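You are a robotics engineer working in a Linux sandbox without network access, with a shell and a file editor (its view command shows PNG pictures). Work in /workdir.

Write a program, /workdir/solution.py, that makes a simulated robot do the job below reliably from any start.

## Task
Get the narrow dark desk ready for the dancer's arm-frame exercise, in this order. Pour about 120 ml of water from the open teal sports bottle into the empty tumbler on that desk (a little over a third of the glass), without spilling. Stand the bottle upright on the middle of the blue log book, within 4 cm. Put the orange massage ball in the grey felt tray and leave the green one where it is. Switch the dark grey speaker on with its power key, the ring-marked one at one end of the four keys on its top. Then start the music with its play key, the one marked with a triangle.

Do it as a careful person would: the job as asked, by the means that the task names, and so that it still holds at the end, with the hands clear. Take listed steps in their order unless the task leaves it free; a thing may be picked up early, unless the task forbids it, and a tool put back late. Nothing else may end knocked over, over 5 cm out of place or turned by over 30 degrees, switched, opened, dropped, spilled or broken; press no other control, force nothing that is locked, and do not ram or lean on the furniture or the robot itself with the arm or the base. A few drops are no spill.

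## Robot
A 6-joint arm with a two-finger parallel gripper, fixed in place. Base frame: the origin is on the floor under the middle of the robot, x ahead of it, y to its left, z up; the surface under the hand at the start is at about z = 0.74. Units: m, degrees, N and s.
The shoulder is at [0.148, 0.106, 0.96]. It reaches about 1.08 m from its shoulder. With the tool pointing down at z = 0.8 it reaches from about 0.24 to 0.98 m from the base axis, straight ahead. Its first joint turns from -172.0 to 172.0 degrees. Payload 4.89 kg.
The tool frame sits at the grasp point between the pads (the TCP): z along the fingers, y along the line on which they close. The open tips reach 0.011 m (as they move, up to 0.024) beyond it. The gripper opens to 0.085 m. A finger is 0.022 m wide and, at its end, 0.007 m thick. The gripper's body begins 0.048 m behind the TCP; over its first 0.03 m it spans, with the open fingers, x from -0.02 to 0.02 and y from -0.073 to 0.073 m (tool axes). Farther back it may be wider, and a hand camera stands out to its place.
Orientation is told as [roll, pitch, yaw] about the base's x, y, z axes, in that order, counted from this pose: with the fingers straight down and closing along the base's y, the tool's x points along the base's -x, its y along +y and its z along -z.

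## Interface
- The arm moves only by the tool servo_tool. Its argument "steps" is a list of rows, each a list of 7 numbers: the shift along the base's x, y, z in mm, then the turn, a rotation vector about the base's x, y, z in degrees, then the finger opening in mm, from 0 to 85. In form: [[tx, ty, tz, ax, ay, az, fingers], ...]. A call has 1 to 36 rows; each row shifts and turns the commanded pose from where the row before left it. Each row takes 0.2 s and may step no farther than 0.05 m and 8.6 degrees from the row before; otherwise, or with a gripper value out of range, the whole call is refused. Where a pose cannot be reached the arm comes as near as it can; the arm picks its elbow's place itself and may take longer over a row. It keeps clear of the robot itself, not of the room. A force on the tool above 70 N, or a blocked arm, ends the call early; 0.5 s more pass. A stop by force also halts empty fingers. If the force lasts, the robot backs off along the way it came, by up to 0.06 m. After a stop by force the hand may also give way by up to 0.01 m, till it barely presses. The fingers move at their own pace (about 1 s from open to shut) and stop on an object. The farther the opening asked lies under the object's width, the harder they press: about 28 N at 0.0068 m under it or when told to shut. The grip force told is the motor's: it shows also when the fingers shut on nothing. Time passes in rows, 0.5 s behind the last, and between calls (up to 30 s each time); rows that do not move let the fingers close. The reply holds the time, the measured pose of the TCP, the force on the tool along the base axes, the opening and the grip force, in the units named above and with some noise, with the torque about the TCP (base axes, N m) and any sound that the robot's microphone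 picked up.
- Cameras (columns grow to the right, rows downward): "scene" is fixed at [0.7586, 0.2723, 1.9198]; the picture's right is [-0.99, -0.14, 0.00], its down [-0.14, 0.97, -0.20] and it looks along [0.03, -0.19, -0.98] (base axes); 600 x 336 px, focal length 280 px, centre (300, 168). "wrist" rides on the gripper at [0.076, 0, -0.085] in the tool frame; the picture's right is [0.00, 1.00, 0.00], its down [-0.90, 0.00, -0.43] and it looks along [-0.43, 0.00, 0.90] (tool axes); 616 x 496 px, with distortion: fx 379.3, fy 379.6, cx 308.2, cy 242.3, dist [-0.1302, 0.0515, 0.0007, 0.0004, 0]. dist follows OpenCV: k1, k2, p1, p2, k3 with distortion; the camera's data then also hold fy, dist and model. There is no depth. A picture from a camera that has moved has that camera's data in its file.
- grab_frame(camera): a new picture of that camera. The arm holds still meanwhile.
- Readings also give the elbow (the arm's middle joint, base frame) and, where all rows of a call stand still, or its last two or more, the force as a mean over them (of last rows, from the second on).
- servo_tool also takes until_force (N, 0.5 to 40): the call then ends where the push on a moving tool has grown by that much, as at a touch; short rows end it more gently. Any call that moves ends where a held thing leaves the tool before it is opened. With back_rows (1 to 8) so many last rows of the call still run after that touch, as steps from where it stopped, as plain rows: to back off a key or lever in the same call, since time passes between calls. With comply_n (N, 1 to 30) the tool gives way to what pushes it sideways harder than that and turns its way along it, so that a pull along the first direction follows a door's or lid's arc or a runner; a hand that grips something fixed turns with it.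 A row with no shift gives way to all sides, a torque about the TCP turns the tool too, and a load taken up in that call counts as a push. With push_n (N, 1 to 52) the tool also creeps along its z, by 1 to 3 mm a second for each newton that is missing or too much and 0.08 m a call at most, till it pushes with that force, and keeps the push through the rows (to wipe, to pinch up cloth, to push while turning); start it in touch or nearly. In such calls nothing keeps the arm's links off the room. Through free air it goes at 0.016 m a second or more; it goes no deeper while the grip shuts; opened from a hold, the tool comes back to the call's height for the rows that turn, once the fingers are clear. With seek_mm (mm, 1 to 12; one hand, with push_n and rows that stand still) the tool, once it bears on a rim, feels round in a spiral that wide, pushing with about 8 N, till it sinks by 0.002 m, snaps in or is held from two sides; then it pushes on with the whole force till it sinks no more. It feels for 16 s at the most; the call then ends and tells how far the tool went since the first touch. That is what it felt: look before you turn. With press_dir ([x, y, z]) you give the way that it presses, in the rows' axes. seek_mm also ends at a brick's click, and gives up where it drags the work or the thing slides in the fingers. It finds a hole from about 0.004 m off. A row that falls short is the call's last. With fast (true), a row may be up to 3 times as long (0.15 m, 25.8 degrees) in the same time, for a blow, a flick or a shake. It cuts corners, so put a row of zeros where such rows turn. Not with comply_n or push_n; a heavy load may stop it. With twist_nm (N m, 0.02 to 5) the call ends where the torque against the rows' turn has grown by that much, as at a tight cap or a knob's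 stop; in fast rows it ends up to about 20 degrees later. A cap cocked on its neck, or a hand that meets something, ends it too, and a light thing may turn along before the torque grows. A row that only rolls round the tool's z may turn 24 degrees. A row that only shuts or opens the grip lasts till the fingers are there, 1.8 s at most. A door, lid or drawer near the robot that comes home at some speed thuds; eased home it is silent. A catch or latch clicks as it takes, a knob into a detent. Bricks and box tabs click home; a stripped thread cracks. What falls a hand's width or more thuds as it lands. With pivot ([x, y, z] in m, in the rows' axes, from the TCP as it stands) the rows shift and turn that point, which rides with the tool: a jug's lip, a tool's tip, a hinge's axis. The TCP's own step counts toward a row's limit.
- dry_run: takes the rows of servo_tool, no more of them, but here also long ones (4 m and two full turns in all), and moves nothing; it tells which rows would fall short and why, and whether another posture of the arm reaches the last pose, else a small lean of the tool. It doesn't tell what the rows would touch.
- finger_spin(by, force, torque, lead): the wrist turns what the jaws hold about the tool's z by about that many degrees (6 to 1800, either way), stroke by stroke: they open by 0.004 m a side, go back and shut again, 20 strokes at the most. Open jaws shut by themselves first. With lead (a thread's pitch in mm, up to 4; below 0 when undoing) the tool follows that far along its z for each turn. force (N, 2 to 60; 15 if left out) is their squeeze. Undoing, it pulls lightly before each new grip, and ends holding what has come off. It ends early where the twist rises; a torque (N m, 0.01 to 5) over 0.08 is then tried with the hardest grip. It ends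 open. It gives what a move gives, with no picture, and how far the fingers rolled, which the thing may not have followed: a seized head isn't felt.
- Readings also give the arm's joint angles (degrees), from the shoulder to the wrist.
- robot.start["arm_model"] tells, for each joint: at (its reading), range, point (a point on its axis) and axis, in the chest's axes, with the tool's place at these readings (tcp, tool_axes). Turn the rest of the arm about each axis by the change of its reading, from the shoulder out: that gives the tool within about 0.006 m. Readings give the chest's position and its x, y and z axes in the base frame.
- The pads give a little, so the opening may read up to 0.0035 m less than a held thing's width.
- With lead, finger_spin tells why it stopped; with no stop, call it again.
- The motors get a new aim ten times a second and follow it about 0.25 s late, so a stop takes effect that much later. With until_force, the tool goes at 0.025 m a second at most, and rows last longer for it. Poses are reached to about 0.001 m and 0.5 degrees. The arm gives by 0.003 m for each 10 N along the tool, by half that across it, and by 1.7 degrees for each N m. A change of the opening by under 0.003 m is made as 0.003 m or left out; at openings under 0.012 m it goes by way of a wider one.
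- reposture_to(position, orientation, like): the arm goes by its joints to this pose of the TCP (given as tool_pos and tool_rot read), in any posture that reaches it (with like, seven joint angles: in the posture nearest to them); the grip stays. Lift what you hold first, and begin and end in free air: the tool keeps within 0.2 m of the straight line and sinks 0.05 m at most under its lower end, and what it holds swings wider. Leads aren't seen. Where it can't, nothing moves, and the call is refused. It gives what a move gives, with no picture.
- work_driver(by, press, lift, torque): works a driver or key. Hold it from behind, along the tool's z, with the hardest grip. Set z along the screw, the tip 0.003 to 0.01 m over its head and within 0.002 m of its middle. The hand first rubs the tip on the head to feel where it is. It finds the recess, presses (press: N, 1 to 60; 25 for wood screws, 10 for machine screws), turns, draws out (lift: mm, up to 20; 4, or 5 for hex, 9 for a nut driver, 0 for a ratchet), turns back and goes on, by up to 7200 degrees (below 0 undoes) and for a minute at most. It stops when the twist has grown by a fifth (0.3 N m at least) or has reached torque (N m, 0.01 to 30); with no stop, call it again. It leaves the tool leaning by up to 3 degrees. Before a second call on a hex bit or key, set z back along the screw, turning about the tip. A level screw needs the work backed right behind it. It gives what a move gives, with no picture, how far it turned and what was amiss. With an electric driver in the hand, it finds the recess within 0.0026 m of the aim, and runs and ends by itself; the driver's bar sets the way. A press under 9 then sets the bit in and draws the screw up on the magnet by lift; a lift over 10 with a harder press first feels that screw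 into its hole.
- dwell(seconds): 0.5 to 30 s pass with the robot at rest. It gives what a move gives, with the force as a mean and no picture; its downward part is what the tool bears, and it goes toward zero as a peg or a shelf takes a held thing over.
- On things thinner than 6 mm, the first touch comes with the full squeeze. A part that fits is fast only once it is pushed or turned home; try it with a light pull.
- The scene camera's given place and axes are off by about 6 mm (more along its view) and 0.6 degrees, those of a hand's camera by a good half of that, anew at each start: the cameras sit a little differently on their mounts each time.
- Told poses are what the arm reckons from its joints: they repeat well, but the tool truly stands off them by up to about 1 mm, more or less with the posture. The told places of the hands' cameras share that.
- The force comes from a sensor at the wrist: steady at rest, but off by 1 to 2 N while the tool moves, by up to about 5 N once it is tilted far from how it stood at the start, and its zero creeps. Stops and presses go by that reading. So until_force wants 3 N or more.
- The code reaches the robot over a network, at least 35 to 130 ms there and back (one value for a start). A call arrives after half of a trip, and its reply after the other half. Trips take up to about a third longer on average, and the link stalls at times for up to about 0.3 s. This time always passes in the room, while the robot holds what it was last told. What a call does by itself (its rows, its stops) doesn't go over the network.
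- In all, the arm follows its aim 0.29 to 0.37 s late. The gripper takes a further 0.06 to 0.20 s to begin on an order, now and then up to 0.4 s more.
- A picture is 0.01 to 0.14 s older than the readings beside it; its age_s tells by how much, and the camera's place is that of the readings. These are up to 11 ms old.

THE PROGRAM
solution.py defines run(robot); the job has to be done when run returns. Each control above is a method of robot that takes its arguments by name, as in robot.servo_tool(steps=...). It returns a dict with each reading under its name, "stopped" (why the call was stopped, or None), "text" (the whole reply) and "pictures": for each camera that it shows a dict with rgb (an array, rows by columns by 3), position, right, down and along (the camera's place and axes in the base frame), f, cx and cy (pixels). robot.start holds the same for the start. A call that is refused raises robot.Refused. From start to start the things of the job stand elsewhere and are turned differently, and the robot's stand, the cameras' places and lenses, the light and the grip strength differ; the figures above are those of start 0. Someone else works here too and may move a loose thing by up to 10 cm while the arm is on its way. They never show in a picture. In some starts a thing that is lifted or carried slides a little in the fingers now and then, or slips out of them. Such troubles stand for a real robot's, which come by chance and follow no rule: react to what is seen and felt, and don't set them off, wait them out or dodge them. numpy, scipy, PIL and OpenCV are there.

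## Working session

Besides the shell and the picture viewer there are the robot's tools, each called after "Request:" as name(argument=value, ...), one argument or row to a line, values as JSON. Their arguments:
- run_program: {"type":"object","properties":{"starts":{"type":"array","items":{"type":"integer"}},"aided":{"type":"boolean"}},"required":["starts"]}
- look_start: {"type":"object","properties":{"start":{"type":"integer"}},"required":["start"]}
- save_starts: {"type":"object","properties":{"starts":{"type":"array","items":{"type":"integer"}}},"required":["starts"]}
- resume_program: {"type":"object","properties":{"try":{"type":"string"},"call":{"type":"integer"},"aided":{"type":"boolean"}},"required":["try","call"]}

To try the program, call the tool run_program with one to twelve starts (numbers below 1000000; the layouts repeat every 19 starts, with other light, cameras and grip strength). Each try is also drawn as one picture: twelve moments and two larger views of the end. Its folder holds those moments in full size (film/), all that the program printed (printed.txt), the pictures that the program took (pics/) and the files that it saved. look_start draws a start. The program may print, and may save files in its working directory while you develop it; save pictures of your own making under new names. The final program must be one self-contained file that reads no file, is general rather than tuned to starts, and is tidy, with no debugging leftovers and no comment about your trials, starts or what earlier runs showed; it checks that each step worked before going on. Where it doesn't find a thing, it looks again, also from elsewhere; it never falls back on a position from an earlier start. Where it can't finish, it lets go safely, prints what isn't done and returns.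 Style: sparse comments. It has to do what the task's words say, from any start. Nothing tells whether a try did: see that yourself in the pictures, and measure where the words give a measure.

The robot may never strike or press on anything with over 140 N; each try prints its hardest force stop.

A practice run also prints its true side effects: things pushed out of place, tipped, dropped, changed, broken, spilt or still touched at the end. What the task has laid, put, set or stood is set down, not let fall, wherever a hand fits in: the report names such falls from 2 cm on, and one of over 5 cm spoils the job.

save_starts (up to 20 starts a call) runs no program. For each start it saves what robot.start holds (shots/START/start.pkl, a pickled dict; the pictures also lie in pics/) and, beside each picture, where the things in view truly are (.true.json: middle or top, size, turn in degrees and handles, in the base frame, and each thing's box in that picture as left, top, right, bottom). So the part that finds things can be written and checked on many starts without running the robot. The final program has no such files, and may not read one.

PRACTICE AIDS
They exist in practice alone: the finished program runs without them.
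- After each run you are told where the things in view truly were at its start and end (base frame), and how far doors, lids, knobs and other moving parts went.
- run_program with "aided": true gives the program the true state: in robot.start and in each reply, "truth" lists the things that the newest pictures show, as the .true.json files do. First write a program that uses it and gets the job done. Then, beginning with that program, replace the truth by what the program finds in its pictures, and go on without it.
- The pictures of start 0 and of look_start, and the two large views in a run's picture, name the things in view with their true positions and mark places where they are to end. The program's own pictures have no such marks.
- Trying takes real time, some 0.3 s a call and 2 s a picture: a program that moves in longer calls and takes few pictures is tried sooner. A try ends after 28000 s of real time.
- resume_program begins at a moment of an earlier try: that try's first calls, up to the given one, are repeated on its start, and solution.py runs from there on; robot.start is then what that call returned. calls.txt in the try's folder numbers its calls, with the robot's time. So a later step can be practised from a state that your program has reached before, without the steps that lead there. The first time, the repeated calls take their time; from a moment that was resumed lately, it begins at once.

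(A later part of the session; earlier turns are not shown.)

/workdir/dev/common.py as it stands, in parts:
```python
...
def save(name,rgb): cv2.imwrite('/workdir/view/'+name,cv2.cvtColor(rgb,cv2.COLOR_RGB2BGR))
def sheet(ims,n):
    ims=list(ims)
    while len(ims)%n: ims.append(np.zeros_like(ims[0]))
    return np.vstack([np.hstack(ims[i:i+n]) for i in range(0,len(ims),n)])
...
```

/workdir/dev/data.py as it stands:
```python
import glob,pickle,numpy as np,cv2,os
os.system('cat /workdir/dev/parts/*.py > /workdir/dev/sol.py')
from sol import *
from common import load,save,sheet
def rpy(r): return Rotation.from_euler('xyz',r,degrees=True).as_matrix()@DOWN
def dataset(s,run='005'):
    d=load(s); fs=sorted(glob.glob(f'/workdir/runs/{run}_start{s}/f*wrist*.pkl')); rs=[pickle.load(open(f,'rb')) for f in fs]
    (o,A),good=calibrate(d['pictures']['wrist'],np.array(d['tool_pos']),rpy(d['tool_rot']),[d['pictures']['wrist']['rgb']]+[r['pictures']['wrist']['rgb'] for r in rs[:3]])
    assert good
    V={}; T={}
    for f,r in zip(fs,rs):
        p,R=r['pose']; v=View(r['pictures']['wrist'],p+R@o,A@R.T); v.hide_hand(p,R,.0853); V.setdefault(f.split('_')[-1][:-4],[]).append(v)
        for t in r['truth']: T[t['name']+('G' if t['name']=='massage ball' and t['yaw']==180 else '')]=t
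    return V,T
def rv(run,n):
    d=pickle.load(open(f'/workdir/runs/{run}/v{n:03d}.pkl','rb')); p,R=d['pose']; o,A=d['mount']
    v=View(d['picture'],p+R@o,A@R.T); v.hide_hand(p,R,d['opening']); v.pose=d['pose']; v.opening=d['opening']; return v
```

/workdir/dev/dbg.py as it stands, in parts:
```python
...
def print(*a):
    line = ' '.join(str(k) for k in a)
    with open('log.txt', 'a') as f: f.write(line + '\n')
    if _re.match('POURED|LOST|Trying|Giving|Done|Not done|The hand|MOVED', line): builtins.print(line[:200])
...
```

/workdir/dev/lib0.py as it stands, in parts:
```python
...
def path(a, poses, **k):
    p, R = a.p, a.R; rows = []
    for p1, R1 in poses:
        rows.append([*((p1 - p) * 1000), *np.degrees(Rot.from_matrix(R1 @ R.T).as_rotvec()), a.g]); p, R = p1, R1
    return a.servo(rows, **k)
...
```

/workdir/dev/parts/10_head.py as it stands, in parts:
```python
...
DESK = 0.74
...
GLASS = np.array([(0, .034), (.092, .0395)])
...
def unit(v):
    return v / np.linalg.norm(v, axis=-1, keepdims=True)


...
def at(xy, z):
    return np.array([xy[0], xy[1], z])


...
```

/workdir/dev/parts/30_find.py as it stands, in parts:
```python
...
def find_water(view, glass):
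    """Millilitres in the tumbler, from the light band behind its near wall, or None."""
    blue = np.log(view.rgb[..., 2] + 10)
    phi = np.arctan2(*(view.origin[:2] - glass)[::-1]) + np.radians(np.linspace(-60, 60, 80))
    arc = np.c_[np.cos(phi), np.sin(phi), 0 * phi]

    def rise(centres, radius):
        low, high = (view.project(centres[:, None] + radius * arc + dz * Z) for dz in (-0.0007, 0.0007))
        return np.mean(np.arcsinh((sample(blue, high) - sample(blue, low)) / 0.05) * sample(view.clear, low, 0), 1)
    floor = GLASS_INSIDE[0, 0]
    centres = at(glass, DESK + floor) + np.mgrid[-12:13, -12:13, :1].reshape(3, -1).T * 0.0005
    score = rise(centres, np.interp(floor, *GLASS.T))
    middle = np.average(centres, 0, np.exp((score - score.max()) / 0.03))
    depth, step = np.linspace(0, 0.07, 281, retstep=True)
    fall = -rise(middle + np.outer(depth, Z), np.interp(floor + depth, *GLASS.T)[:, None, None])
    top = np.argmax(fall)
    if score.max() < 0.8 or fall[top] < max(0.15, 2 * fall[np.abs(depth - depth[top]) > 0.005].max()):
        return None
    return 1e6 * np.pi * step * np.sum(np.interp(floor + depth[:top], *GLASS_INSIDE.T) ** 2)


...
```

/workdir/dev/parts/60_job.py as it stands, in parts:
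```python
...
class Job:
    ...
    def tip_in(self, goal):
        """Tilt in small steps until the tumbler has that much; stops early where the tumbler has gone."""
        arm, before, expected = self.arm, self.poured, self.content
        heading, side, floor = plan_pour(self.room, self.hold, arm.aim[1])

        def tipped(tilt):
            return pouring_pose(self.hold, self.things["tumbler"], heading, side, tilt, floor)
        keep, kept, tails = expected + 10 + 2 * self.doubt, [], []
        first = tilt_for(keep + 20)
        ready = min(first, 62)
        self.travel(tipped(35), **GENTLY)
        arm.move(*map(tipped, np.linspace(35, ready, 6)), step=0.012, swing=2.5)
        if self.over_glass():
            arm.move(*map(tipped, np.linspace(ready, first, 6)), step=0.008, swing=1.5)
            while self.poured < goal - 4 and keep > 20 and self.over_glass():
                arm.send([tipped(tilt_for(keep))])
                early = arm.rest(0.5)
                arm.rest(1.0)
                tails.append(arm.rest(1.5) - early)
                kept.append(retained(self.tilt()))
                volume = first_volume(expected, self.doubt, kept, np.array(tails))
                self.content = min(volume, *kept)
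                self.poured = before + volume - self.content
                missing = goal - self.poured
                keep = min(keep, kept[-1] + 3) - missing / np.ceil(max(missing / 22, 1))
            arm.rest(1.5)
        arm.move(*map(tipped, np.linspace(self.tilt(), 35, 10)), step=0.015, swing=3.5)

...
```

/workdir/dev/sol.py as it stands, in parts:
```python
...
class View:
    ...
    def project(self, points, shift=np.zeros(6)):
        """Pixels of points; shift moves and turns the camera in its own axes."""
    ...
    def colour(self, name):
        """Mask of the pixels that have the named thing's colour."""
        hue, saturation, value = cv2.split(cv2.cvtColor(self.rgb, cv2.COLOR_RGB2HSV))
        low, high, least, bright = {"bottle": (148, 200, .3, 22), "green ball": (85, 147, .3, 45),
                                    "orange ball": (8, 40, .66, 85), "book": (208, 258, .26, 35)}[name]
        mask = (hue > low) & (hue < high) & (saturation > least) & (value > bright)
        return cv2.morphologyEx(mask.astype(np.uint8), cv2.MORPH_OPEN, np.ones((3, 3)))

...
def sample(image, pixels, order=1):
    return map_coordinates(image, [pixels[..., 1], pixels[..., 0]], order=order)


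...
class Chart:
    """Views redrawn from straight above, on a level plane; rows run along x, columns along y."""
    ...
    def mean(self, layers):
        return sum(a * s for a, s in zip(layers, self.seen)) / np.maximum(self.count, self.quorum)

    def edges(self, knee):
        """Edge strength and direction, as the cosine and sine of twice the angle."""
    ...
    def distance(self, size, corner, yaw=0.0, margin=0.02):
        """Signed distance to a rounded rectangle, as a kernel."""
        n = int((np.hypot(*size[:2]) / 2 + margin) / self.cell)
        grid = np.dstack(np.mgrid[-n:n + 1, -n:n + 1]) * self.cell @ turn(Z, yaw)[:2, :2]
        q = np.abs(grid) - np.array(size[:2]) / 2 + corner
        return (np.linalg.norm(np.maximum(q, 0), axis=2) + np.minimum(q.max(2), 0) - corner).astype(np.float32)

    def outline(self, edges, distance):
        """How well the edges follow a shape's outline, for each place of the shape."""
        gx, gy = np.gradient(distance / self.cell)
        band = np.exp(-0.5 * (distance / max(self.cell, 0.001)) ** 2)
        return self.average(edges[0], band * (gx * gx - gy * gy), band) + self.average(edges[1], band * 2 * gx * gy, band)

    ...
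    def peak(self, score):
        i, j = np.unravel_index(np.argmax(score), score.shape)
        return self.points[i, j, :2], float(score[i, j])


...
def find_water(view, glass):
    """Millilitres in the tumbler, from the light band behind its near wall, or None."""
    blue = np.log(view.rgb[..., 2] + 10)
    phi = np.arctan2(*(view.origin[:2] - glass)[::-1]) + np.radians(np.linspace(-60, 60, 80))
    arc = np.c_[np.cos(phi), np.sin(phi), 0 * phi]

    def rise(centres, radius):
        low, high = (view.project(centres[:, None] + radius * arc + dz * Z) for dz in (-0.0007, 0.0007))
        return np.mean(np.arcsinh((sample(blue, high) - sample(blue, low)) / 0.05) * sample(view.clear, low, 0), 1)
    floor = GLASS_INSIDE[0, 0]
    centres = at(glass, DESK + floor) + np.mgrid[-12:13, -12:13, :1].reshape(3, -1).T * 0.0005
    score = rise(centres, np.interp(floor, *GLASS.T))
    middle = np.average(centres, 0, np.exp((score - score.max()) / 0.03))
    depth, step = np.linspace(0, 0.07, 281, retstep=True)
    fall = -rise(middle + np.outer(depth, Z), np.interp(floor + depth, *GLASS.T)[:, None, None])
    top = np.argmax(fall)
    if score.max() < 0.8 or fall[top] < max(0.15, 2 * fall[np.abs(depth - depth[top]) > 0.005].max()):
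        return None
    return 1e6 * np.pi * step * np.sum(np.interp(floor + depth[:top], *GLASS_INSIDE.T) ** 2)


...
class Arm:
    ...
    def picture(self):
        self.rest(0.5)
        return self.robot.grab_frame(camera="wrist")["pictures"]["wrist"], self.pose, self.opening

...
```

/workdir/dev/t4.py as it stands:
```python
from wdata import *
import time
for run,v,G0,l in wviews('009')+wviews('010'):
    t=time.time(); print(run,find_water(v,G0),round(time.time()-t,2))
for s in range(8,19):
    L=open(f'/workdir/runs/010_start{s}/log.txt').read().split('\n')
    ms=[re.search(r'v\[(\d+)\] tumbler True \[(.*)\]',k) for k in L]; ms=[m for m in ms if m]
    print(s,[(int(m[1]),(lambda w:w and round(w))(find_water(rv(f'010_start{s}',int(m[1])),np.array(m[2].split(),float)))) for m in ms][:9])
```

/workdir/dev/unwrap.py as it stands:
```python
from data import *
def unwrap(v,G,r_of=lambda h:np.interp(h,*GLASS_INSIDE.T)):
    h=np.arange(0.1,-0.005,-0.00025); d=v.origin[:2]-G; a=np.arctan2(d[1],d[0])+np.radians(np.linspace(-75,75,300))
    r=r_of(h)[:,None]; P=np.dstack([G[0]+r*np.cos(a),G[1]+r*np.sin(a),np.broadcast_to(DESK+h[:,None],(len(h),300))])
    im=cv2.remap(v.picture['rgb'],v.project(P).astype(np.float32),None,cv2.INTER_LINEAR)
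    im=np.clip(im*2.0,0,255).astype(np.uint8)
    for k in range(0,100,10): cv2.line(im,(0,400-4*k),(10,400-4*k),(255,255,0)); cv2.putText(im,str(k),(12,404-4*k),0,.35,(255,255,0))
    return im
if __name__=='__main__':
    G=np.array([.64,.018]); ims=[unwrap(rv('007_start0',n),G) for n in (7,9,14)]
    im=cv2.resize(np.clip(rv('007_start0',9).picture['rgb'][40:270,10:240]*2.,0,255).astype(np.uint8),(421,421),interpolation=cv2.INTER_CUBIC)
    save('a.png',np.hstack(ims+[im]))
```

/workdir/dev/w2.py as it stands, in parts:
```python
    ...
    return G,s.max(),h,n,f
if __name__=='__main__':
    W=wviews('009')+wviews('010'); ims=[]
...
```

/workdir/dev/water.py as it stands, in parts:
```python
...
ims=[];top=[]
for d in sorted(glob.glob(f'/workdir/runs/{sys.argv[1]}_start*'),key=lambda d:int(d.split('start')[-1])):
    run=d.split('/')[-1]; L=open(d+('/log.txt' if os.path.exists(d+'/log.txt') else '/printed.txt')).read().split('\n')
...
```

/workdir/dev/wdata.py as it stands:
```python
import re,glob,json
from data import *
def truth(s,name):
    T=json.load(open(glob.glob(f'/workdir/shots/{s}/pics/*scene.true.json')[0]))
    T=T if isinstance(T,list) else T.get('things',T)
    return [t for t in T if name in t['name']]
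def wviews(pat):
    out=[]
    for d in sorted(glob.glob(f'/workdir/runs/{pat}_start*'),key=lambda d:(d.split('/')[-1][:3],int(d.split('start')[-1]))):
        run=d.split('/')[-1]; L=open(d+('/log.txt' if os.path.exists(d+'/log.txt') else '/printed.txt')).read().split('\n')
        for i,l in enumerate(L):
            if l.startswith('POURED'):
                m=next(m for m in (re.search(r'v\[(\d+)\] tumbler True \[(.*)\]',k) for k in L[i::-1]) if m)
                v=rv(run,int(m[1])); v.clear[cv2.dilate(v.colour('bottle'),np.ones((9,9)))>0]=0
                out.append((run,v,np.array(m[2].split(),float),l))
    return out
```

```bash
cd /workdir/dev; python3 - <<'E'
def sub(path, a, b):
    s=open(path).read(); assert s.count(a)==1,(path,a,s.count(a)); open(path,'w').write(s.replace(a,b))
sub('parts/60_job.py','keep = min(keep, kept[-1] + 3) - missing / np.ceil(max(missing / 22, 1))','keep -= missing / np.ceil(max(missing / 22, 1))')
sub('parts/30_find.py','np.linspace(0, 0.07, 281, retstep=True)','np.linspace(0, 0.062, 249, retstep=True)')
sub('parts/30_find.py','''    if score.max() < 0.8 or fall[top] < max(0.15, 2 * fall[np.abs(depth - depth[top]) > 0.005].max()):
''','''    rival = fall[np.abs(depth - depth[top]) > 0.005].max()
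    if score.max() < 0.8 or fall[top] < max(0.15, 2 * rival) or depth[top] > 0.06:
''')
E
cat > ed.py <<'E'
def sub(path, a, b):
    s=open(path).read(); assert s.count(a)==1,(path,a,s.count(a)); open(path,'w').write(s.replace(a,b))
def between(path, start, end, new):
    s=open(path).read(); i=s.index(start); j=s.index(end,i); open(path,'w').write(s[:i]+new+s[j:])
H,V,F,P,A,J=['/workdir/dev/parts/'+k for k in ('10_head.py','20_view.py','30_find.py','40_plan.py','50_arm.py','60_job.py')]
E
python3 t4.py | tail -11; ./build.sh dbg.py; python3 -c "
import ast;ast.parse(open('/workdir/solution.py').read())"; python3 -m pyflakes ../solution.py 2>&1 | head
```

```text
8 [(4, None), (5, None), (8, None), (21, 150)]
9 [(8, None), (21, 120)]
10 [(8, None), (20, 134)]
11 [(8, None), (19, 128)]
12 [(8, None), (20, 128)]
13 [(8, None), (19, 110), (20, 114), (25, 131)]
14 [(4, None), (5, None), (8, 13), (20, 141)]
15 [(8, None), (20, 123)]
16 [(8, None), (20, 132)]
17 [(4, None), (8, None), (20, 128)]
18 [(8, None), (22, 186)]
python3.13: No module named pyflakes
```

Request:
run_program(
  starts=[32,37,120,233,1045,5002],
)

```text
start 32: the program ran to its end; ended at 298 s after 200 calls; force stops 0; side effects: none; picture: runs/011_start32/film.png
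truly, at the start (base frame, m): sports bottle middle [0.803, 0.11, 0.844], turned 88.0 degrees; tumbler middle [0.605, 0.145, 0.786], turned -118.0 degrees; practice log book middle [0.859, 0.326, 0.746], turned -93.0 degrees; massage ball middle [0.671, -0.003, 0.771], turned 154.0 degrees; felt tray middle [0.869, -0.046, 0.755], turned 49.0 degrees; sports bottle cap middle [0.65, 0.38, 0.748], turned 180.0 degrees
truly, at the end (base frame, m): sports bottle middle [0.858, 0.326, 0.856], turned 88.0 degrees; tumbler middle [0.605, 0.145, 0.786], turned -118.0 degrees; practice log book middle [0.859, 0.326, 0.746], turned -93.0 degrees; massage ball middle [0.867, -0.044, 0.776], turned 154.0 degrees; felt tray middle [0.869, -0.046, 0.755], turned 49.0 degrees; speaker power key middle [0.897, -0.256, 0.859], slid to -0.0 (shut 0.0, open 0.002); speaker play key middle [0.87, -0.291, 0.859], slid to -0.0 (shut 0.0, open 0.002); speaker volume down key middle [0.843, -0.326, 0.859], slid to -0.0 (shut 0.0, open 0.002); speaker volume up key middle [0.816, -0.36, 0.859], slid to -0.0 (shut 0.0, open 0.002); portable speaker middle [0.846, -0.301, 0.799], turned -128.0 degrees; massage ball middle [0.62, -0.212, 0.771], turned 180.0 degrees
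truly, parts that move: speaker play key slides from 0 (shut) to 2 (open) mm: -0 at the start, -0 to 1.3 on the way, -0 at the end; speaker power key slides from 0 (shut) to 2 (open) mm: -0 at the start, -0 to 1.2 on the way, -0 at the end; desk drawer slides from 0 (shut) to 300 (open) mm: 0 at the start, 0 to 0 on the way, 0 at the end; speaker volume down key slides from 0 (shut) to 2 (open) mm: -0 at the start, -0 to -0 on the way, -0 at the end; speaker volume up key slides from 0 (shut) to 2 (open) mm: -0 at the start, -0 to -0 on the way, -0 at the end
POURED model 80 now 92 content 182 doubt 2
POURED model 125 now 122 content 149 doubt 2
Done.

start 37: the program ran to its end; ended at 330 s after 224 calls; force stops 0; side effects: none; picture: runs/011_start37/film.png
truly, at the start (base frame, m): sports bottle middle [0.748, 0.217, 0.844], turned 86.0 degrees; tumbler middle [0.585, 0.203, 0.786], turned -74.0 degrees; practice log book middle [0.804, 0.394, 0.746], turned 91.0 degrees; massage ball middle [0.677, -0.298, 0.771], turned 91.0 degrees; felt tray middle [0.672, -0.017, 0.755], turned 151.0 degrees; speaker power key middle [0.897, -0.207, 0.859], slid to -0.0 (shut 0.0, open 0.002); massage ball middle [0.62, -0.199, 0.771], turned 180.0 degrees
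truly, at the end (base frame, m): sports bottle middle [0.804, 0.393, 0.856], turned 75.0 degrees; tumbler middle [0.585, 0.203, 0.786], turned -74.0 degrees; practice log book middle [0.804, 0.394, 0.746], turned 91.0 degrees; massage ball middle [0.671, -0.017, 0.776], turned 121.0 degrees; felt tray middle [0.672, -0.017, 0.755], turned 151.0 degrees; speaker power key middle [0.897, -0.207, 0.859], slid to -0.0 (shut 0.0, open 0.002); speaker play key middle [0.87, -0.241, 0.859], slid to -0.0 (shut 0.0, open 0.002); speaker volume down key middle [0.843, -0.276, 0.859], slid to -0.0 (shut 0.0, open 0.002); speaker volume up key middle [0.816, -0.311, 0.859], slid to -0.0 (shut 0.0, open 0.002); portable speaker middle [0.846, -0.251, 0.799], turned -128.0 degrees; massage ball middle [0.62, -0.199, 0.771], turned 180.0 degrees
truly, parts that move: speaker power key slides from 0 (shut) to 2 (open) mm: -0 at the start, -0 to 1.3 on the way, -0 at the end; speaker play key slides from 0 (shut) to 2 (open) mm: -0 at the start, -0 to 1.4 on the way, -0 at the end; desk drawer slides from 0 (shut) to 300 (open) mm: 0 at the start, 0 to 0 on the way, 0 at the end; speaker volume up key slides from 0 (shut) to 2 (open) mm: -0 at the start, -0 to -0 on the way, -0 at the end; speaker volume down key slides from 0 (shut) to 2 (open) mm: -0 at the start, -0 to -0 on the way, -0 at the end
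POURED model 84 now 95 content 175 doubt 2
POURED model 126 now 160 content 144 doubt 2
Done.

start 120: the program ran to its end; ended at 303 s after 206 calls; force stops 0; side effects: none; picture: runs/011_start120/film.png
truly, at the start (base frame, m): sports bottle middle [0.581, 0.239, 0.844], turned -60.0 degrees; tumbler middle [0.72, 0.262, 0.786], turned 106.0 degrees; practice log book middle [0.823, 0.466, 0.746], turned -141.0 degrees; massage ball middle [0.535, -0.09, 0.771], turned -79.0 degrees; felt tray middle [0.765, 0.075, 0.755], turned -156.0 degrees; sports bottle cap middle [0.6, 0.43, 0.748], turned 180.0 degrees
truly, at the end (base frame, m): sports bottle middle [0.823, 0.468, 0.856], turned -45.0 degrees; tumbler middle [0.72, 0.262, 0.786], turned 106.0 degrees; practice log book middle [0.823, 0.466, 0.746], turned -141.0 degrees; massage ball middle [0.764, 0.075, 0.776], turned -39.0 degrees; felt tray middle [0.765, 0.075, 0.755], turned -156.0 degrees; speaker power key middle [0.847, -0.207, 0.859], slid to -0.0 (shut 0.0, open 0.002); speaker play key middle [0.82, -0.241, 0.859], slid to -0.0 (shut 0.0, open 0.002); speaker volume down key middle [0.793, -0.276, 0.859], slid to -0.0 (shut 0.0, open 0.002); speaker volume up key middle [0.766, -0.311, 0.859], slid to -0.0 (shut 0.0, open 0.002); portable speaker middle [0.796, -0.251, 0.799], turned -128.0 degrees; massage ball middle [0.57, -0.2, 0.771], turned 180.0 degrees
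truly, parts that move: speaker power key slides from 0 (shut) to 2 (open) mm: -0 at the start, -0 to 1.3 on the way, -0 at the end; speaker play key slides from 0 (shut) to 2 (open) mm: -0 at the start, -0 to 1.2 on the way, -0 at the end; desk drawer slides from 0 (shut) to 300 (open) mm: 0 at the start, 0 to 0 on the way, 0 at the end; speaker volume down key slides from 0 (shut) to 2 (open) mm: -0 at the start, -0 to -0 on the way, -0 at the end; speaker volume up key slides from 0 (shut) to 2 (open) mm: -0 at the start, -0 to -0 on the way, -0 at the end
POURED model 79 now 89 content 180 doubt 2
POURED model 117 now 123 content 153 doubt 2
Done.

start 233: the program ran to its end; ended at 342 s after 218 calls; force stops 0; side effects: none; picture: runs/011_start233/film.png
truly, at the start (base frame, m): sports bottle middle [0.505, 0.303, 0.844], turned 122.0 degrees; tumbler middle [0.541, 0.155, 0.786], turned 175.0 degrees; practice log book middle [0.821, 0.342, 0.746], turned 166.0 degrees; massage ball middle [0.636, -0.087, 0.771], turned -14.0 degrees; felt tray middle [0.69, 0.118, 0.755], turned -107.0 degrees; speaker power key middle [0.847, -0.257, 0.859], slid to -0.0 (shut 0.0, open 0.002); speaker play key middle [0.82, -0.291, 0.859], slid to -0.0 (shut 0.0, open 0.002); massage ball middle [0.528, -0.33, 0.771], turned 180.0 degrees
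truly, at the end (base frame, m): sports bottle middle [0.819, 0.343, 0.856], turned 127.0 degrees; tumbler middle [0.541, 0.155, 0.786], turned 175.0 degrees; practice log book middle [0.821, 0.342, 0.746], turned 166.0 degrees; massage ball middle [0.687, 0.119, 0.776], turned 16.0 degrees; felt tray middle [0.69, 0.118, 0.755], turned -107.0 degrees; speaker power key middle [0.847, -0.257, 0.859], slid to -0.0 (shut 0.0, open 0.002); speaker play key middle [0.82, -0.291, 0.859], slid to -0.0 (shut 0.0, open 0.002); speaker volume down key middle [0.793, -0.326, 0.859], slid to -0.0 (shut 0.0, open 0.002); speaker volume up key middle [0.766, -0.361, 0.859], slid to -0.0 (shut 0.0, open 0.002); portable speaker middle [0.796, -0.301, 0.799], turned -128.0 degrees; massage ball middle [0.528, -0.33, 0.771], turned 180.0 degrees
truly, parts that move: speaker power key slides from 0 (shut) to 2 (open) mm: -0 at the start, -0 to 1.3 on the way, -0 at the end; speaker play key slides from 0 (shut) to 2 (open) mm: -0 at the start, -0 to 1.3 on the way, -0 at the end; desk drawer slides from 0 (shut) to 300 (open) mm: 0 at the start, 0 to 0 on the way, 0 at the end; speaker volume up key slides from 0 (shut) to 2 (open) mm: -0 at the start, -0 to -0 on the way, -0 at the end; speaker volume down key slides from 0 (shut) to 2 (open) mm: -0 at the start, -0 to -0 on the way, -0 at the end
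POURED model 76 now 77 content 191 doubt 2
POURED model 120 now 113 content 148 doubt 2
Done.

start 1045: the program ran to its end; ended at 317 s after 212 calls; force stops 0; side effects: none; picture: runs/011_start1045/film.png
truly, at the start (base frame, m): sports bottle middle [0.806, 0.192, 0.844], turned -4.0 degrees; tumbler middle [0.64, 0.018, 0.786], turned 28.0 degrees; practice log book middle [0.813, 0.431, 0.746], turned 168.0 degrees; massage ball middle [0.672, -0.222, 0.771], turned 119.0 degrees; felt tray middle [0.869, 0.031, 0.755], turned 77.0 degrees
truly, at the end (base frame, m): sports bottle middle [0.815, 0.431, 0.856], turned 12.0 degrees; tumbler middle [0.64, 0.018, 0.786], turned 28.0 degrees; practice log book middle [0.813, 0.431, 0.746], turned 168.0 degrees; massage ball middle [0.866, 0.032, 0.776], turned 179.0 degrees; felt tray middle [0.869, 0.031, 0.755], turned 77.0 degrees; speaker power key middle [0.897, -0.257, 0.859], slid to -0.0 (shut 0.0, open 0.002); speaker play key middle [0.87, -0.291, 0.859], slid to -0.0 (shut 0.0, open 0.002); speaker volume down key middle [0.843, -0.326, 0.859], slid to -0.0 (shut 0.0, open 0.002); speaker volume up key middle [0.816, -0.361, 0.859], slid to -0.0 (shut 0.0, open 0.002); portable speaker middle [0.846, -0.301, 0.799], turned -128.0 degrees; massage ball middle [0.658, -0.33, 0.771], turned 180.0 degrees
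truly, parts that move: speaker play key slides from 0 (shut) to 2 (open) mm: -0 at the start, -0 to 1.3 on the way, -0 at the end; speaker power key slides from 0 (shut) to 2 (open) mm: -0 at the start, -0 to 1.3 on the way, -0 at the end; desk drawer slides from 0 (shut) to 300 (open) mm: 0 at the start, 0 to 0 on the way, 0 at the end; speaker volume up key slides from 0 (shut) to 2 (open) mm: -0 at the start, -0 to -0 on the way, -0 at the end; speaker volume down key slides from 0 (shut) to 2 (open) mm: -0 at the start, -0 to -0 on the way, -0 at the end
POURED model 79 now 90 content 181 doubt 2
POURED model 120 now 119 content 152 doubt 2
Done.

start 5002: the program ran to its end; ended at 301 s after 203 calls; force stops 0; side effects: spilled 19 ml or g; sports bottle was dropped, not set down; something was spilt; picture: runs/011_start5002/film.png
truly, at the start (base frame, m): sports bottle middle [0.505, 0.303, 0.844], turned 122.0 degrees; tumbler middle [0.541, 0.155, 0.786], turned 175.0 degrees; practice log book middle [0.821, 0.342, 0.746], turned 166.0 degrees; massage ball middle [0.636, -0.087, 0.771], turned -14.0 degrees; felt tray middle [0.69, 0.118, 0.755], turned -107.0 degrees; speaker volume down key middle [0.793, -0.326, 0.859], slid to -0.0 (shut 0.0, open 0.002); speaker volume up key middle [0.766, -0.36, 0.859], slid to -0.0 (shut 0.0, open 0.002); massage ball middle [0.528, -0.33, 0.771], turned 180.0 degrees; portable speaker middle [0.796, -0.301, 0.799], turned -128.0 degrees
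truly, at the end (base frame, m): tumbler middle [0.541, 0.155, 0.786], turned 175.0 degrees; practice log book middle [0.821, 0.342, 0.746], turned 166.0 degrees; massage ball middle [0.636, -0.087, 0.771], turned -14.0 degrees; felt tray middle [0.69, 0.118, 0.755], turned -107.0 degrees; speaker power key middle [0.847, -0.256, 0.859], slid to -0.0 (shut 0.0, open 0.002); speaker play key middle [0.82, -0.291, 0.859], slid to -0.0 (shut 0.0, open 0.002); massage ball middle [0.528, -0.33, 0.771], turned 180.0 degrees
truly, parts that move: speaker volume down key slides from 0 (shut) to 2 (open) mm: -0 at the start, -0 to -0 on the way, -0 at the end; speaker volume up key slides from 0 (shut) to 2 (open) mm: -0 at the start, -0 to -0 on the way, -0 at the end; speaker power key slides from 0 (shut) to 2 (open) mm: -0 at the start, -0 to -0 on the way, -0 at the end; speaker play key slides from 0 (shut) to 2 (open) mm: -0 at the start, -0 to -0 on the way, -0 at the end; desk drawer slides from 0 (shut) to 300 (open) mm: 0 at the start, 0 to 0 on the way, 0 at the end
Trying again: the thing slipped out of the fingers
Trying again: the bottle was not found
Trying again: the bottle was not found
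Trying again: the bottle was not found
Trying again: the bottle was not found
Not done: pour the water, stand the bottle on the log book, put the orange ball in the tray, switch the speaker on, start the music
```

```bash
cd /workdir/dev; grep -E "STEP|LEVEL|POURED|WEIGHED|hold" ../runs/011_start37/log.txt | sed -n 1,48p | cut -c1-100; echo; sed -n 9,50p ../runs/011_start5002/log.txt | cut -c1-330
```

```text
  hold v7 [-0.1199  0.      0.0007] [ 1.    0.   -0.01] 0.0679
WEIGHED 261
  hold v8 [-0.1197  0.      0.0018] [ 1.     0.    -0.017] 0.0679
LEVEL 8 [0.585 0.202] None
  hold v9 [-0.1274  0.      0.0029] [ 0.999  0.    -0.05 ] 0.0671
  hold v10 [-0.1275  0.      0.0048] [ 0.998  0.    -0.065] 0.0671
STEP 317 0.01 260 261
  hold v11 [-0.1274  0.      0.0042] [ 0.998  0.    -0.06 ] 0.0671
STEP 297 0.01 259 261
  hold v12 [-0.1274  0.      0.0042] [ 0.998  0.    -0.06 ] 0.0671
STEP 275 0.03 256 261
  hold v13 [-0.1274  0.      0.0031] [ 0.999  0.    -0.051] 0.0671
STEP 256 0.06 260 261
  hold v14 [-0.1274  0.      0.0032] [ 0.999  0.    -0.052] 0.0671
STEP 241 0.02 251 261
  hold v15 [-0.1274  0.      0.0031] [ 0.999  0.    -0.051] 0.0671
STEP 222 0.15 259 261
  hold v16 [-0.1274  0.      0.0034] [ 0.999  0.    -0.053] 0.0671
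STEP 201 0.12 259 261
  hold v17 [-0.1274  0.      0.003 ] [ 0.999  0.    -0.051] 0.0671
STEP 187 0.08 259 261
  hold v18 [-0.1274  0.      0.0031] [ 0.999  0.    -0.051] 0.0671
STEP 175 0.11 259 261
  hold v19 [-0.1273  0.      0.0016] [ 0.999  0.    -0.045] 0.0671
LEVEL 19 [0.585 0.202] 95.40695546212243
POURED model 84 now 95 content 175 doubt 2
  hold v20 [-0.1286  0.      0.0137] [ 0.991  0.    -0.131] 0.0671
  hold v21 [-0.1286  0.      0.013 ] [ 0.992  0.    -0.128] 0.0671
STEP 192 -0.06 175 175
  hold v22 [-0.1286  0.      0.013 ] [ 0.992  0.    -0.127] 0.0671
STEP 181 -0.01 175 175
  hold v23 [-0.1286  0.      0.013 ] [ 0.992  0.    -0.127] 0.0671
STEP 160 0.08 175 175
  hold v24 [-0.1286  0.      0.0131] [ 0.992  0.    -0.128] 0.0671
STEP 160 0.01 175 175
  hold v25 [-0.1286  0.      0.0131] [ 0.992  0.    -0.128] 0.0671
STEP 144 0.08 175 175
  hold v26 [-0.131   0.      0.0151] [ 0.989  0.    -0.147] 0.0671
LEVEL 26 [0.585 0.203] 162.23183095331848
  hold v27 [-0.1316  0.      0.0204] [ 0.983  0.    -0.186] 0.0671
LEVEL 27 [0.584 0.202] 151.84149055168083
  hold v28 [-0.1318  0.      0.0201] [ 0.983  0.    -0.183] 0.0671
LEVEL 28 [0.585 0.202] 160.33410815908672
POURED model 126 now 160 content 144 doubt 2
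  hold v29 [-0.1318  0.      0.0201] [ 0.983  0.    -0.183] 0.0671
  hold v30 [-0.1318  0.      0.0193] [ 0.984  0.    -0.18 ] 0.0671
  hold v31 [-0.1313  0.      0.0241] [ 0.979  0.    -0.203] 0.0671

    find_glass (0.76, array([0.54 , 0.156]))
t=12.2 v[1, 2, 3] tumbler True [0.54  0.156]
t=34.0 v[4, 5, 6, 7, 8, 9, 10] bottle True [0.5039 0.3037]
t=46.3 v[11] bottle True [0.5064 0.3044]
    find_glass (0.39, array([0.598, 0.184]))
t=46.3 v[11] tumbler False 
  weigh -0.905 t=57.4
t=58.5 v[12] bottle True [0.5062 0.304 ]
    find_glass (0.39, array([0.541, 0.154]))
t=58.5 v[12] tumbler False 
  grip (0,) 0.0691 22.6
  hold v14 [-0.1627  0.     -0.0026] [ 1.    -0.001  0.03 ] 0.0675
  weigh -4.862 t=78.4
WEIGHED 273
  SEND FAILED time: 82.1
tool_pos: [0.4385, 0.2794, 1.0203]
tool_rot: [-54.4, 61.1, 126.7]
ft_force: [1.9, -1.2, -0.8]
moment: [0.04, -0.06, 0.12]
opening: 0.0067
grasp_force: 1.4
joint angles: [34.0, -5.0, 0.0, 125.8, 12.1, -118.1, 33.2]
elbow: [0.025, -0.0151, 1.383]
joints allow a turn about the tool's z of: [140.0, -200.0]
chest position: [-0.0, 0.0, 0.9601]
chest axes: [[1.0, 0.0, 0.0], [0.0, 1.0, 0.0], [0.0, 0.0, 1.0]]
heard: thud
stopped in row 14: the held thing left the tool; the commanded pose is now the measured one [0.4026 0.2739 0.9203]
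Trying again: the thing slipped out of the fingers
  heard thud, thud, thud 84.3
  grip (85,) 0.0853 0.1
t=105.7 v[15, 16, 17] speaker True [ 0.7664 -0.3608  0.7935 -0.3261  0.8205 -0.2914  0.8476 -0.2567]
t=105.7 v[15, 16, 17] bottle False 
t=105.7 v[15, 16, 17] orange ball True [ 0.6355 -0.0871]
t=105.7 v[15, 16, 17] green ball True [ 0.5276 -0.3298]
    find_box (0.73, array([  0.819,   0.343, 164.   ]))
t=105.7 v[15, 16, 17] book True [  0.819   0.343 164.   ]
    find_box (1.76, array([ 0.687,  0.118, 72.   ]))
t=105.7 v[15, 16, 17] tray True [ 0.687  0.118 72.   ]
    find_glass (0.74, array([0.54 , 0.156]))
t=105.7 v[15, 16, 17] tumbler True [0.54  0.156]
t=126.9 v[18, 19, 20, 21, 22, 23, 24] bottle False 
```

View /workdir/runs/011_start5002/film.png

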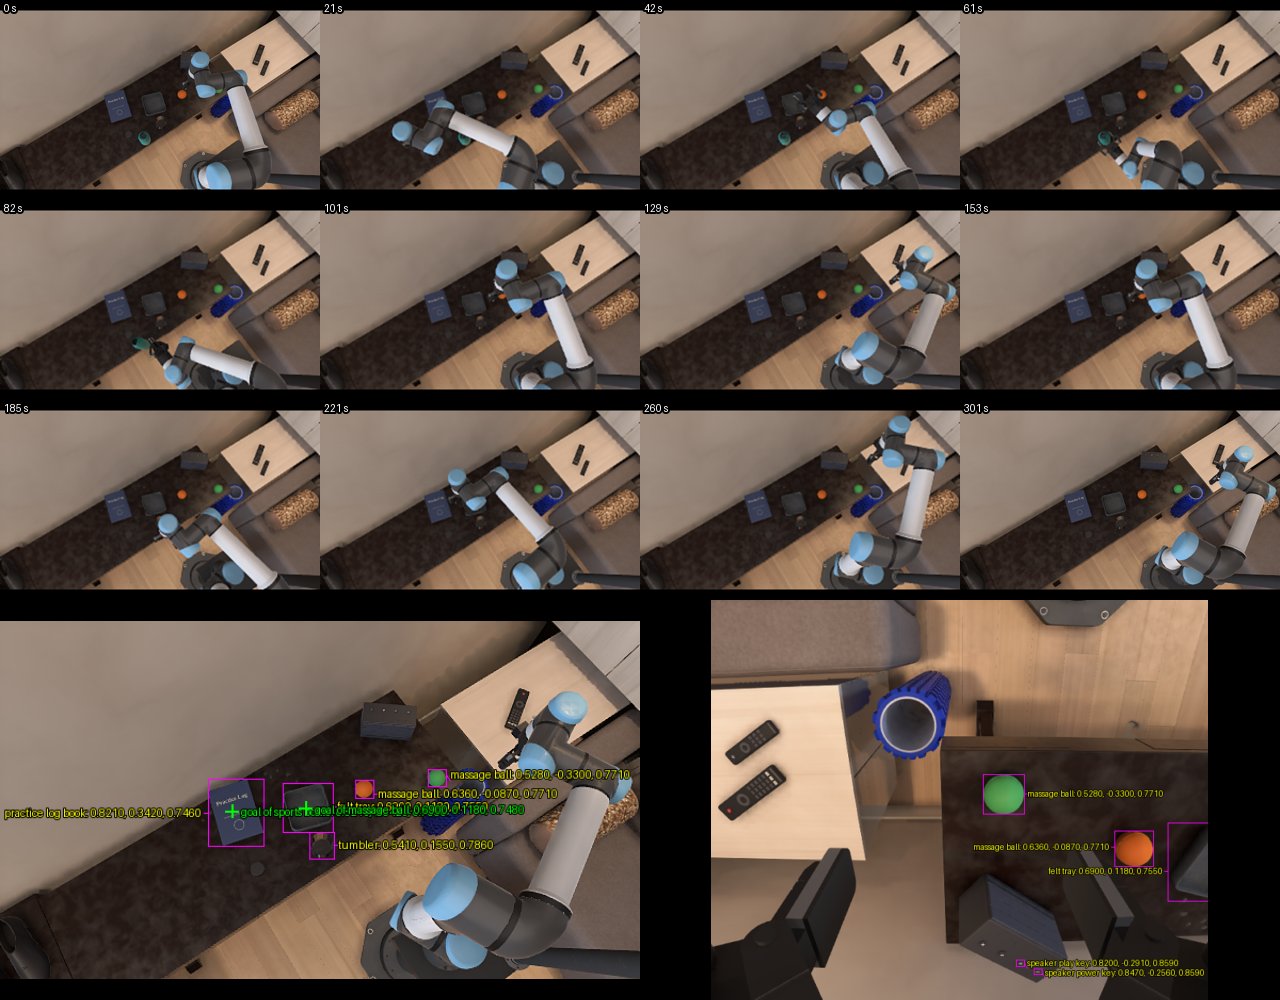

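```bash
cd /workdir/dev; cat > lv.py <<'E'
# usage: lv.py PATTERN [last]  -> crops + unwraps of every LEVEL view with water
import sys,re
from unwrap import *
ims=[]
for d in sorted(glob.glob(f'/workdir/runs/{sys.argv[1]}'),key=lambda d:int(d.split('start')[-1])):
    run=d.split('/')[-1]; ms=re.findall(r'LEVEL (\d+) \[(.*)\] (\S+)',open(d+'/log.txt').read())[1:]
    for n,g,w in (ms[-1:] if len(sys.argv)>2 else ms):
        v=rv(run,int(n)); G=np.array(g.split(),float); w=find_water(v,G)
        im=unwrap(v,G)[:,50:250].copy(); c=v.project(at(G,DESK+.046)).astype(int)
        P=cv2.copyMakeBorder(v.picture['rgb'],100,100,100,100,0)[c[1]:c[1]+200,c[0]:c[0]+200]; P=np.clip(P*1.6,0,255).astype(np.uint8)
        for k in range(0,100,10): cv2.line(im,(0,400-4*k),(8,400-4*k),(255,255,0)); cv2.putText(im,str(k),(10,404-4*k),0,.35,(255,255,0))
        cv2.putText(P,f"{run.split('start')[1]} v{n}: {w and round(w)}",(3,15),0,.5,(255,255,0)); ims.append(np.vstack([P,im[120:]]))
save('a.png',sheet(ims,min(len(ims),6)))
E
python3 lv.py 011_start37
```

```text
(no output)
```

View /workdir/view/a.png

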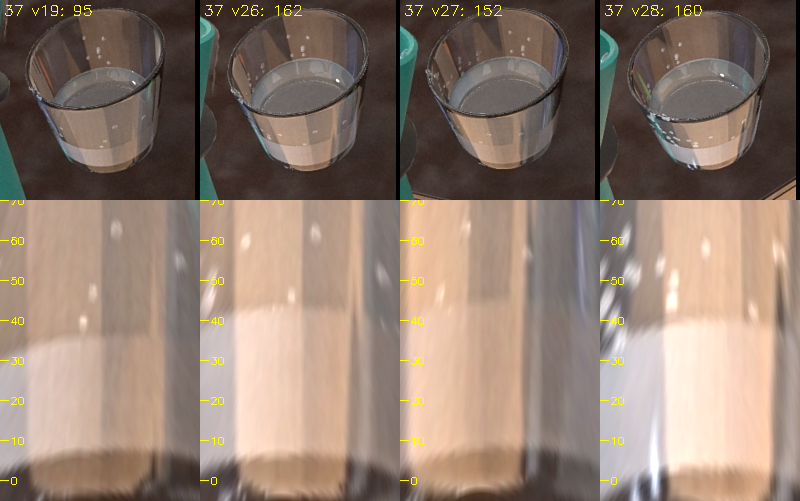

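```bash
cd /workdir/dev; python3 - <<'E'
from ed import *
sub(F,'''    score = rise(centres, np.interp(floor, *GLASS.T))
''','''    score = rise(centres, np.interp(floor, *GLASS.T)) + 0.5 * rise(centres - floor * Z, GLASS[0, 1] - 0.001) \\
        - 0.5 * (np.linalg.norm(centres[:, :2] - glass, axis=1) / 0.006) ** 2
''')
E
cat > t4.py <<'E'
from wdata import *
import sys
out=[]
for run,v,G0,l in wviews('009')+wviews('010'):
    out.append([(lambda w:w and round(w))(find_water(v,G0+d*unit(v.origin[:2]-G0))) for d in (-.003,0,.003)])
print(out)
for d in sorted(glob.glob('/workdir/runs/01[1-9]_start*')+glob.glob('/workdir/runs/0[2-9]?_start*')):
    run=d.split('/')[-1]
    if not os.path.exists(d+'/log.txt') or (len(sys.argv)>1 and not re.match(sys.argv[1],run)): continue
    out=[]
    for n,g,w in re.findall(r'LEVEL (\d+) \[(.*)\] (\S+)',open(d+'/log.txt').read()):
        v=rv(run,int(n)); G0=np.array(g.split(),float); v.clear[cv2.dilate(v.colour('bottle'),np.ones((9,9)))>0]=0
        out.append([(lambda w:w and round(w))(find_water(v,G0+d*unit(v.origin[:2]-G0))) for d in (-.003,0,.003)])
    print(run,out)
E
python3 t4.py
```

```text
[[117, 118, 119], [123, 124, 124], [107, 107, 108], [115, 115, 117], [123, 124, 125], [114, 114, 115], [149, 149, 150], [120, 120, 120], [134, 134, 135], [128, 129, 129], [129, 128, 129], [106, 109, 110], [127, 129, 130], [140, 141, 142], [123, 123, 125], [132, 132, 133], [127, 128, 129], [184, 185, None]]
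011_start1045 [[None, None, None], [90, 90, 91], [118, 119, 119]]
011_start120 [[None, None, None], [88, 90, 92], [123, 124, 126]]
011_start233 [[None, None, None], [78, 79, 79], [113, 113, 114]]
011_start32 [[None, None, None], [88, 90, 93], [118, 118, 120]]
011_start37 [[None, None, 30], [94, 95, 130], [122, 138, 162], [124, 138, 160], [130, 153, 155]]
011_start5002 []
```

```bash
cd /workdir/dev; cat > w3.py <<'E'
from wdata import *
def allviews():
    W=[(r,v,G) for r,v,G,l in wviews('009')+wviews('010')]
    for d in sorted(glob.glob('/workdir/runs/01[1-9]_start*')):
        run=d.split('/')[-1]
        for n,g,w in re.findall(r'LEVEL (\d+) \[(.*)\] (\S+)',open(d+'/log.txt').read())[1:]:
            v=rv(run,int(n)); v.clear[cv2.dilate(v.colour('bottle'),np.ones((9,9)))>0]=0; W.append((run,v,np.array(g.split(),float)))
    return W
def rim(view,glass):
    chart=Chart([view],glass-.05,glass+.05,DESK+GLASS[-1,0]-.001,.0005)
    r=.0385
    return chart.peak(chart.outline(chart.edges(.015),chart.distance((2*r,2*r),r,margin=0.0)))
if __name__=='__main__':
  for run,v,G in allviews():
    R,s=rim(v,G); d=unit(v.origin[:2]-G)
    img=np.log(v.rgb[...,2]+10); phi=np.arctan2(*d[::-1])+np.radians(np.linspace(-60,60,80)); arc=np.c_[np.cos(phi),np.sin(phi),0*phi]
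    h=np.arange(-.008,.075,.00025); P=at(R,DESK)+h[:,None,None]*Z+np.interp(h,*GLASS.T)[:,None,None]*arc
    lo,hi=v.project(P-.0007*Z),v.project(P+.0007*Z); rise=np.mean(np.arcsinh((sample(img,hi)-sample(img,lo))/.05)*sample(v.clear,lo,0),1)
    pk=[i for i in range(1,len(h)-1) if rise[i]>rise[i-1] and rise[i]>=rise[i+1] and rise[i]>.4 and h[i]<.02]
    print(run,'%.2f rim-G rad %.1f'%(s,(R-G)@d*1e3),' '.join('%.1f(%.1f)'%(h[i]*1e3,rise[i]) for i in pk),'top %.1f'%(h[rise.argmin()]*1e3))
E
python3 w3.py
```

```text
009_start2 0.62 rim-G rad -1.4 -2.0(1.5) 9.3(2.0) top 44.0
009_start3 0.64 rim-G rad -1.8 -1.5(1.0) 0.5(0.9) 2.0(0.9) 2.5(0.9) 10.3(2.1) top 46.5
009_start4 0.65 rim-G rad -2.1 -2.0(1.3) 9.0(2.0) top 41.0
009_start5 0.71 rim-G rad -1.6 -1.7(1.3) 9.8(2.1) top 44.0
009_start6 0.68 rim-G rad -1.0 -2.0(0.8) 2.0(0.6) 9.5(2.1) top 46.0
009_start7 0.70 rim-G rad -1.5 -0.2(0.8) 10.3(1.9) top 43.5
010_start8 0.74 rim-G rad -2.0 -2.2(0.7) 10.3(1.8) top 53.3
010_start9 0.63 rim-G rad -1.0 -1.0(1.6) 10.3(2.0) top 45.5
010_start10 0.62 rim-G rad -1.6 3.0(0.6) 4.0(0.6) 11.0(2.0) top 49.8
010_start11 0.59 rim-G rad -1.7 -1.2(0.6) 9.8(2.0) top 47.3
010_start12 0.72 rim-G rad -1.1 -1.2(0.9) 2.3(0.9) 9.8(2.0) top 47.3
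010_start13 0.60 rim-G rad -2.5 -2.7(0.8) 9.8(1.6) top 40.5
010_start13 0.63 rim-G rad -1.0 -1.2(0.8) 8.5(1.2) top 46.0
010_start14 0.64 rim-G rad -1.3 -1.5(1.7) 10.3(2.4) top 51.3
010_start15 0.76 rim-G rad -2.0 -2.0(1.2) 9.8(1.9) top 46.0
010_start16 0.59 rim-G rad -1.5 -1.2(1.2) 9.3(1.9) top 48.5
010_start17 0.77 rim-G rad -1.6 -1.7(0.7) 10.0(1.9) top 47.8
010_start18 0.64 rim-G rad -1.5 -1.5(1.5) 10.5(1.8) top 63.3
011_start1045 0.65 rim-G rad -2.2 1.5(0.9) 8.3(1.8) top 35.0
011_start1045 0.63 rim-G rad -2.1 1.3(0.8) 9.0(1.8) top 43.3
011_start120 0.58 rim-G rad -2.0 -3.0(1.1) 8.0(1.9) top 35.0
011_start120 0.63 rim-G rad -2.0 -3.7(1.1) 7.0(1.9) top 43.8
011_start233 0.69 rim-G rad -1.0 0.3(1.0) 11.3(1.9) top 34.0
011_start233 0.68 rim-G rad -2.0 -0.7(1.1) 10.3(1.9) top 43.5
011_start32 0.59 rim-G rad -1.4 0.0(0.7) 11.5(1.7) top 39.3
011_start32 0.58 rim-G rad -1.5 -1.7(0.7) 11.0(1.7) top 46.8
011_start37 0.65 rim-G rad -1.5 -2.2(1.5) 9.8(1.7) top 37.8
011_start37 0.64 rim-G rad -0.5 -0.5(1.5) 11.5(1.6) top 47.8
011_start37 0.65 rim-G rad -1.5 -0.5(1.3) 11.3(1.3) top 47.5
011_start37 0.60 rim-G rad -0.7 -3.0(1.6) 8.0(1.2) top 44.5
```

```bash
cd /workdir/dev; python3 - <<'E'
from ed import *
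between(F,'    centres = at(glass, DESK + floor)','    middle = np.average','''    grid = np.mgrid[-8:9, -8:9, :1].reshape(3, -1).T
    centres = at(glass, DESK + floor) + 0.0005 * grid[np.linalg.norm(grid, axis=1) <= 8] - 0.0015 * arc[len(arc) // 2]
    score = rise(centres, np.interp(floor, *GLASS.T))
''')
E
python3 t4.py; python3 - <<'E'
import re,glob,numpy as np
for d in sorted(glob.glob('/workdir/runs/0[01]*_start*')):
    import os
    f=d+'/log.txt' if os.path.exists(d+'/log.txt') else d+'/printed.txt'
    if not os.path.exists(f): continue
    H=re.findall(r'hold v(\d+) \[(.*?)\] \[(.*?)\] (\S+)',open(f).read())
    if not H: continue
    x=np.array([[-np.array(h[1].split(),float)@np.array(h[2].split(),float)*1e3,np.degrees(np.arcsin(float(h[2].split()[2])))] for h in H]); n=[h[0] for h in H]
    g=re.findall(r'grip \(0,\) \S+ (\S+)',open(f).read())
    ev=[f'v{n[i+1]}:{x[i+1,0]-x[i,0]:.0f}mm/{x[i+1,1]-x[i,1]:.0f}d' for i in range(len(x)-1) if abs(x[i+1,0]-x[i,0])>2.5 or abs(x[i+1,1]-x[i,1])>2.2]
    print(d.split('/')[-1],g[:1],'first %.0f/%.0f'%tuple(x[0]),' '.join(ev)[:150])
E
```

```text
[[118, 118, 118], [124, 124, 125], [107, 107, 108], [115, 114, 114], [124, 124, 124], [113, 114, 113], [150, 150, 152], [120, 120, 120], [134, 134, 136], [128, 128, 128], [129, 128, 128], [111, 111, 113], [127, 130, 130], [141, 141, 142], [123, 123, 125], [133, 132, 132], [129, 129, 129], [186, 186, 186]]
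011_start1045 [[None, None, None], [90, 90, 90], [119, 119, 119]]
011_start120 [[None, None, None], [88, 89, 89], [122, 123, 123]]
011_start233 [[None, None, None], [77, 77, 77], [113, 113, 113]]
011_start32 [[None, None, None], [92, 92, 93], [122, 122, 122]]
011_start37 [[None, None, 31], [95, 95, 95], [123, 131, 162], [123, 152, 156], [120, 126, 160]]
011_start5002 []
006_start0 ['27.3'] first 123/-18 v9:-2mm/9d v44:-0mm/5d v45:19mm/-36d
007_start0 ['27.8'] first 119/-1 
008_start1 ['24.5'] first 142/0 v11:1mm/-3d v22:-24mm/7d v23:4mm/-3d v24:8mm/-6d v26:4mm/1d
009_start2 ['31.0'] first 120/0 
009_start3 ['30.7'] first 120/0 v9:1mm/-2d
009_start4 ['32.2'] first 120/-0 v20:1mm/-4d
009_start5 ['27.3'] first 119/-1 
009_start6 ['40.2'] first 119/0 
009_start7 ['25.6'] first 120/-0 
010_start10 ['26.2'] first 119/0 
010_start11 ['33.8'] first 120/-0 
010_start12 ['23.3'] first 120/0 
010_start13 ['25.9'] first 119/-12 
010_start14 ['29.1'] first 118/-0 
010_start15 ['36.3'] first 120/0 v8:4mm/-2d v9:4mm/0d v21:6mm/-4d
010_start16 ['41.7'] first 120/0 
010_start17 ['34.3'] first 119/-0 
010_start18 ['29.0'] first 119/-12 v38:-1mm/13d
010_start8 ['37.0'] first 120/-0 
010_start9 ['27.1'] first 120/0 
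011_start1045 ['21.3'] first 120/-0 
011_start120 ['28.9'] first 119/0 v26:3mm/-4d v27:7mm/-1d
011_start233 ['41.2'] first 120/0 v27:2mm/-5d
011_start32 ['28.8'] first 120/-13 
011_start37 ['35.3'] first 120/-1 v9:8mm/-2d v20:2mm/-5d v26:3mm/-1d v27:1mm/-2d
011_start5002 ['22.6'] first 163/2 
```

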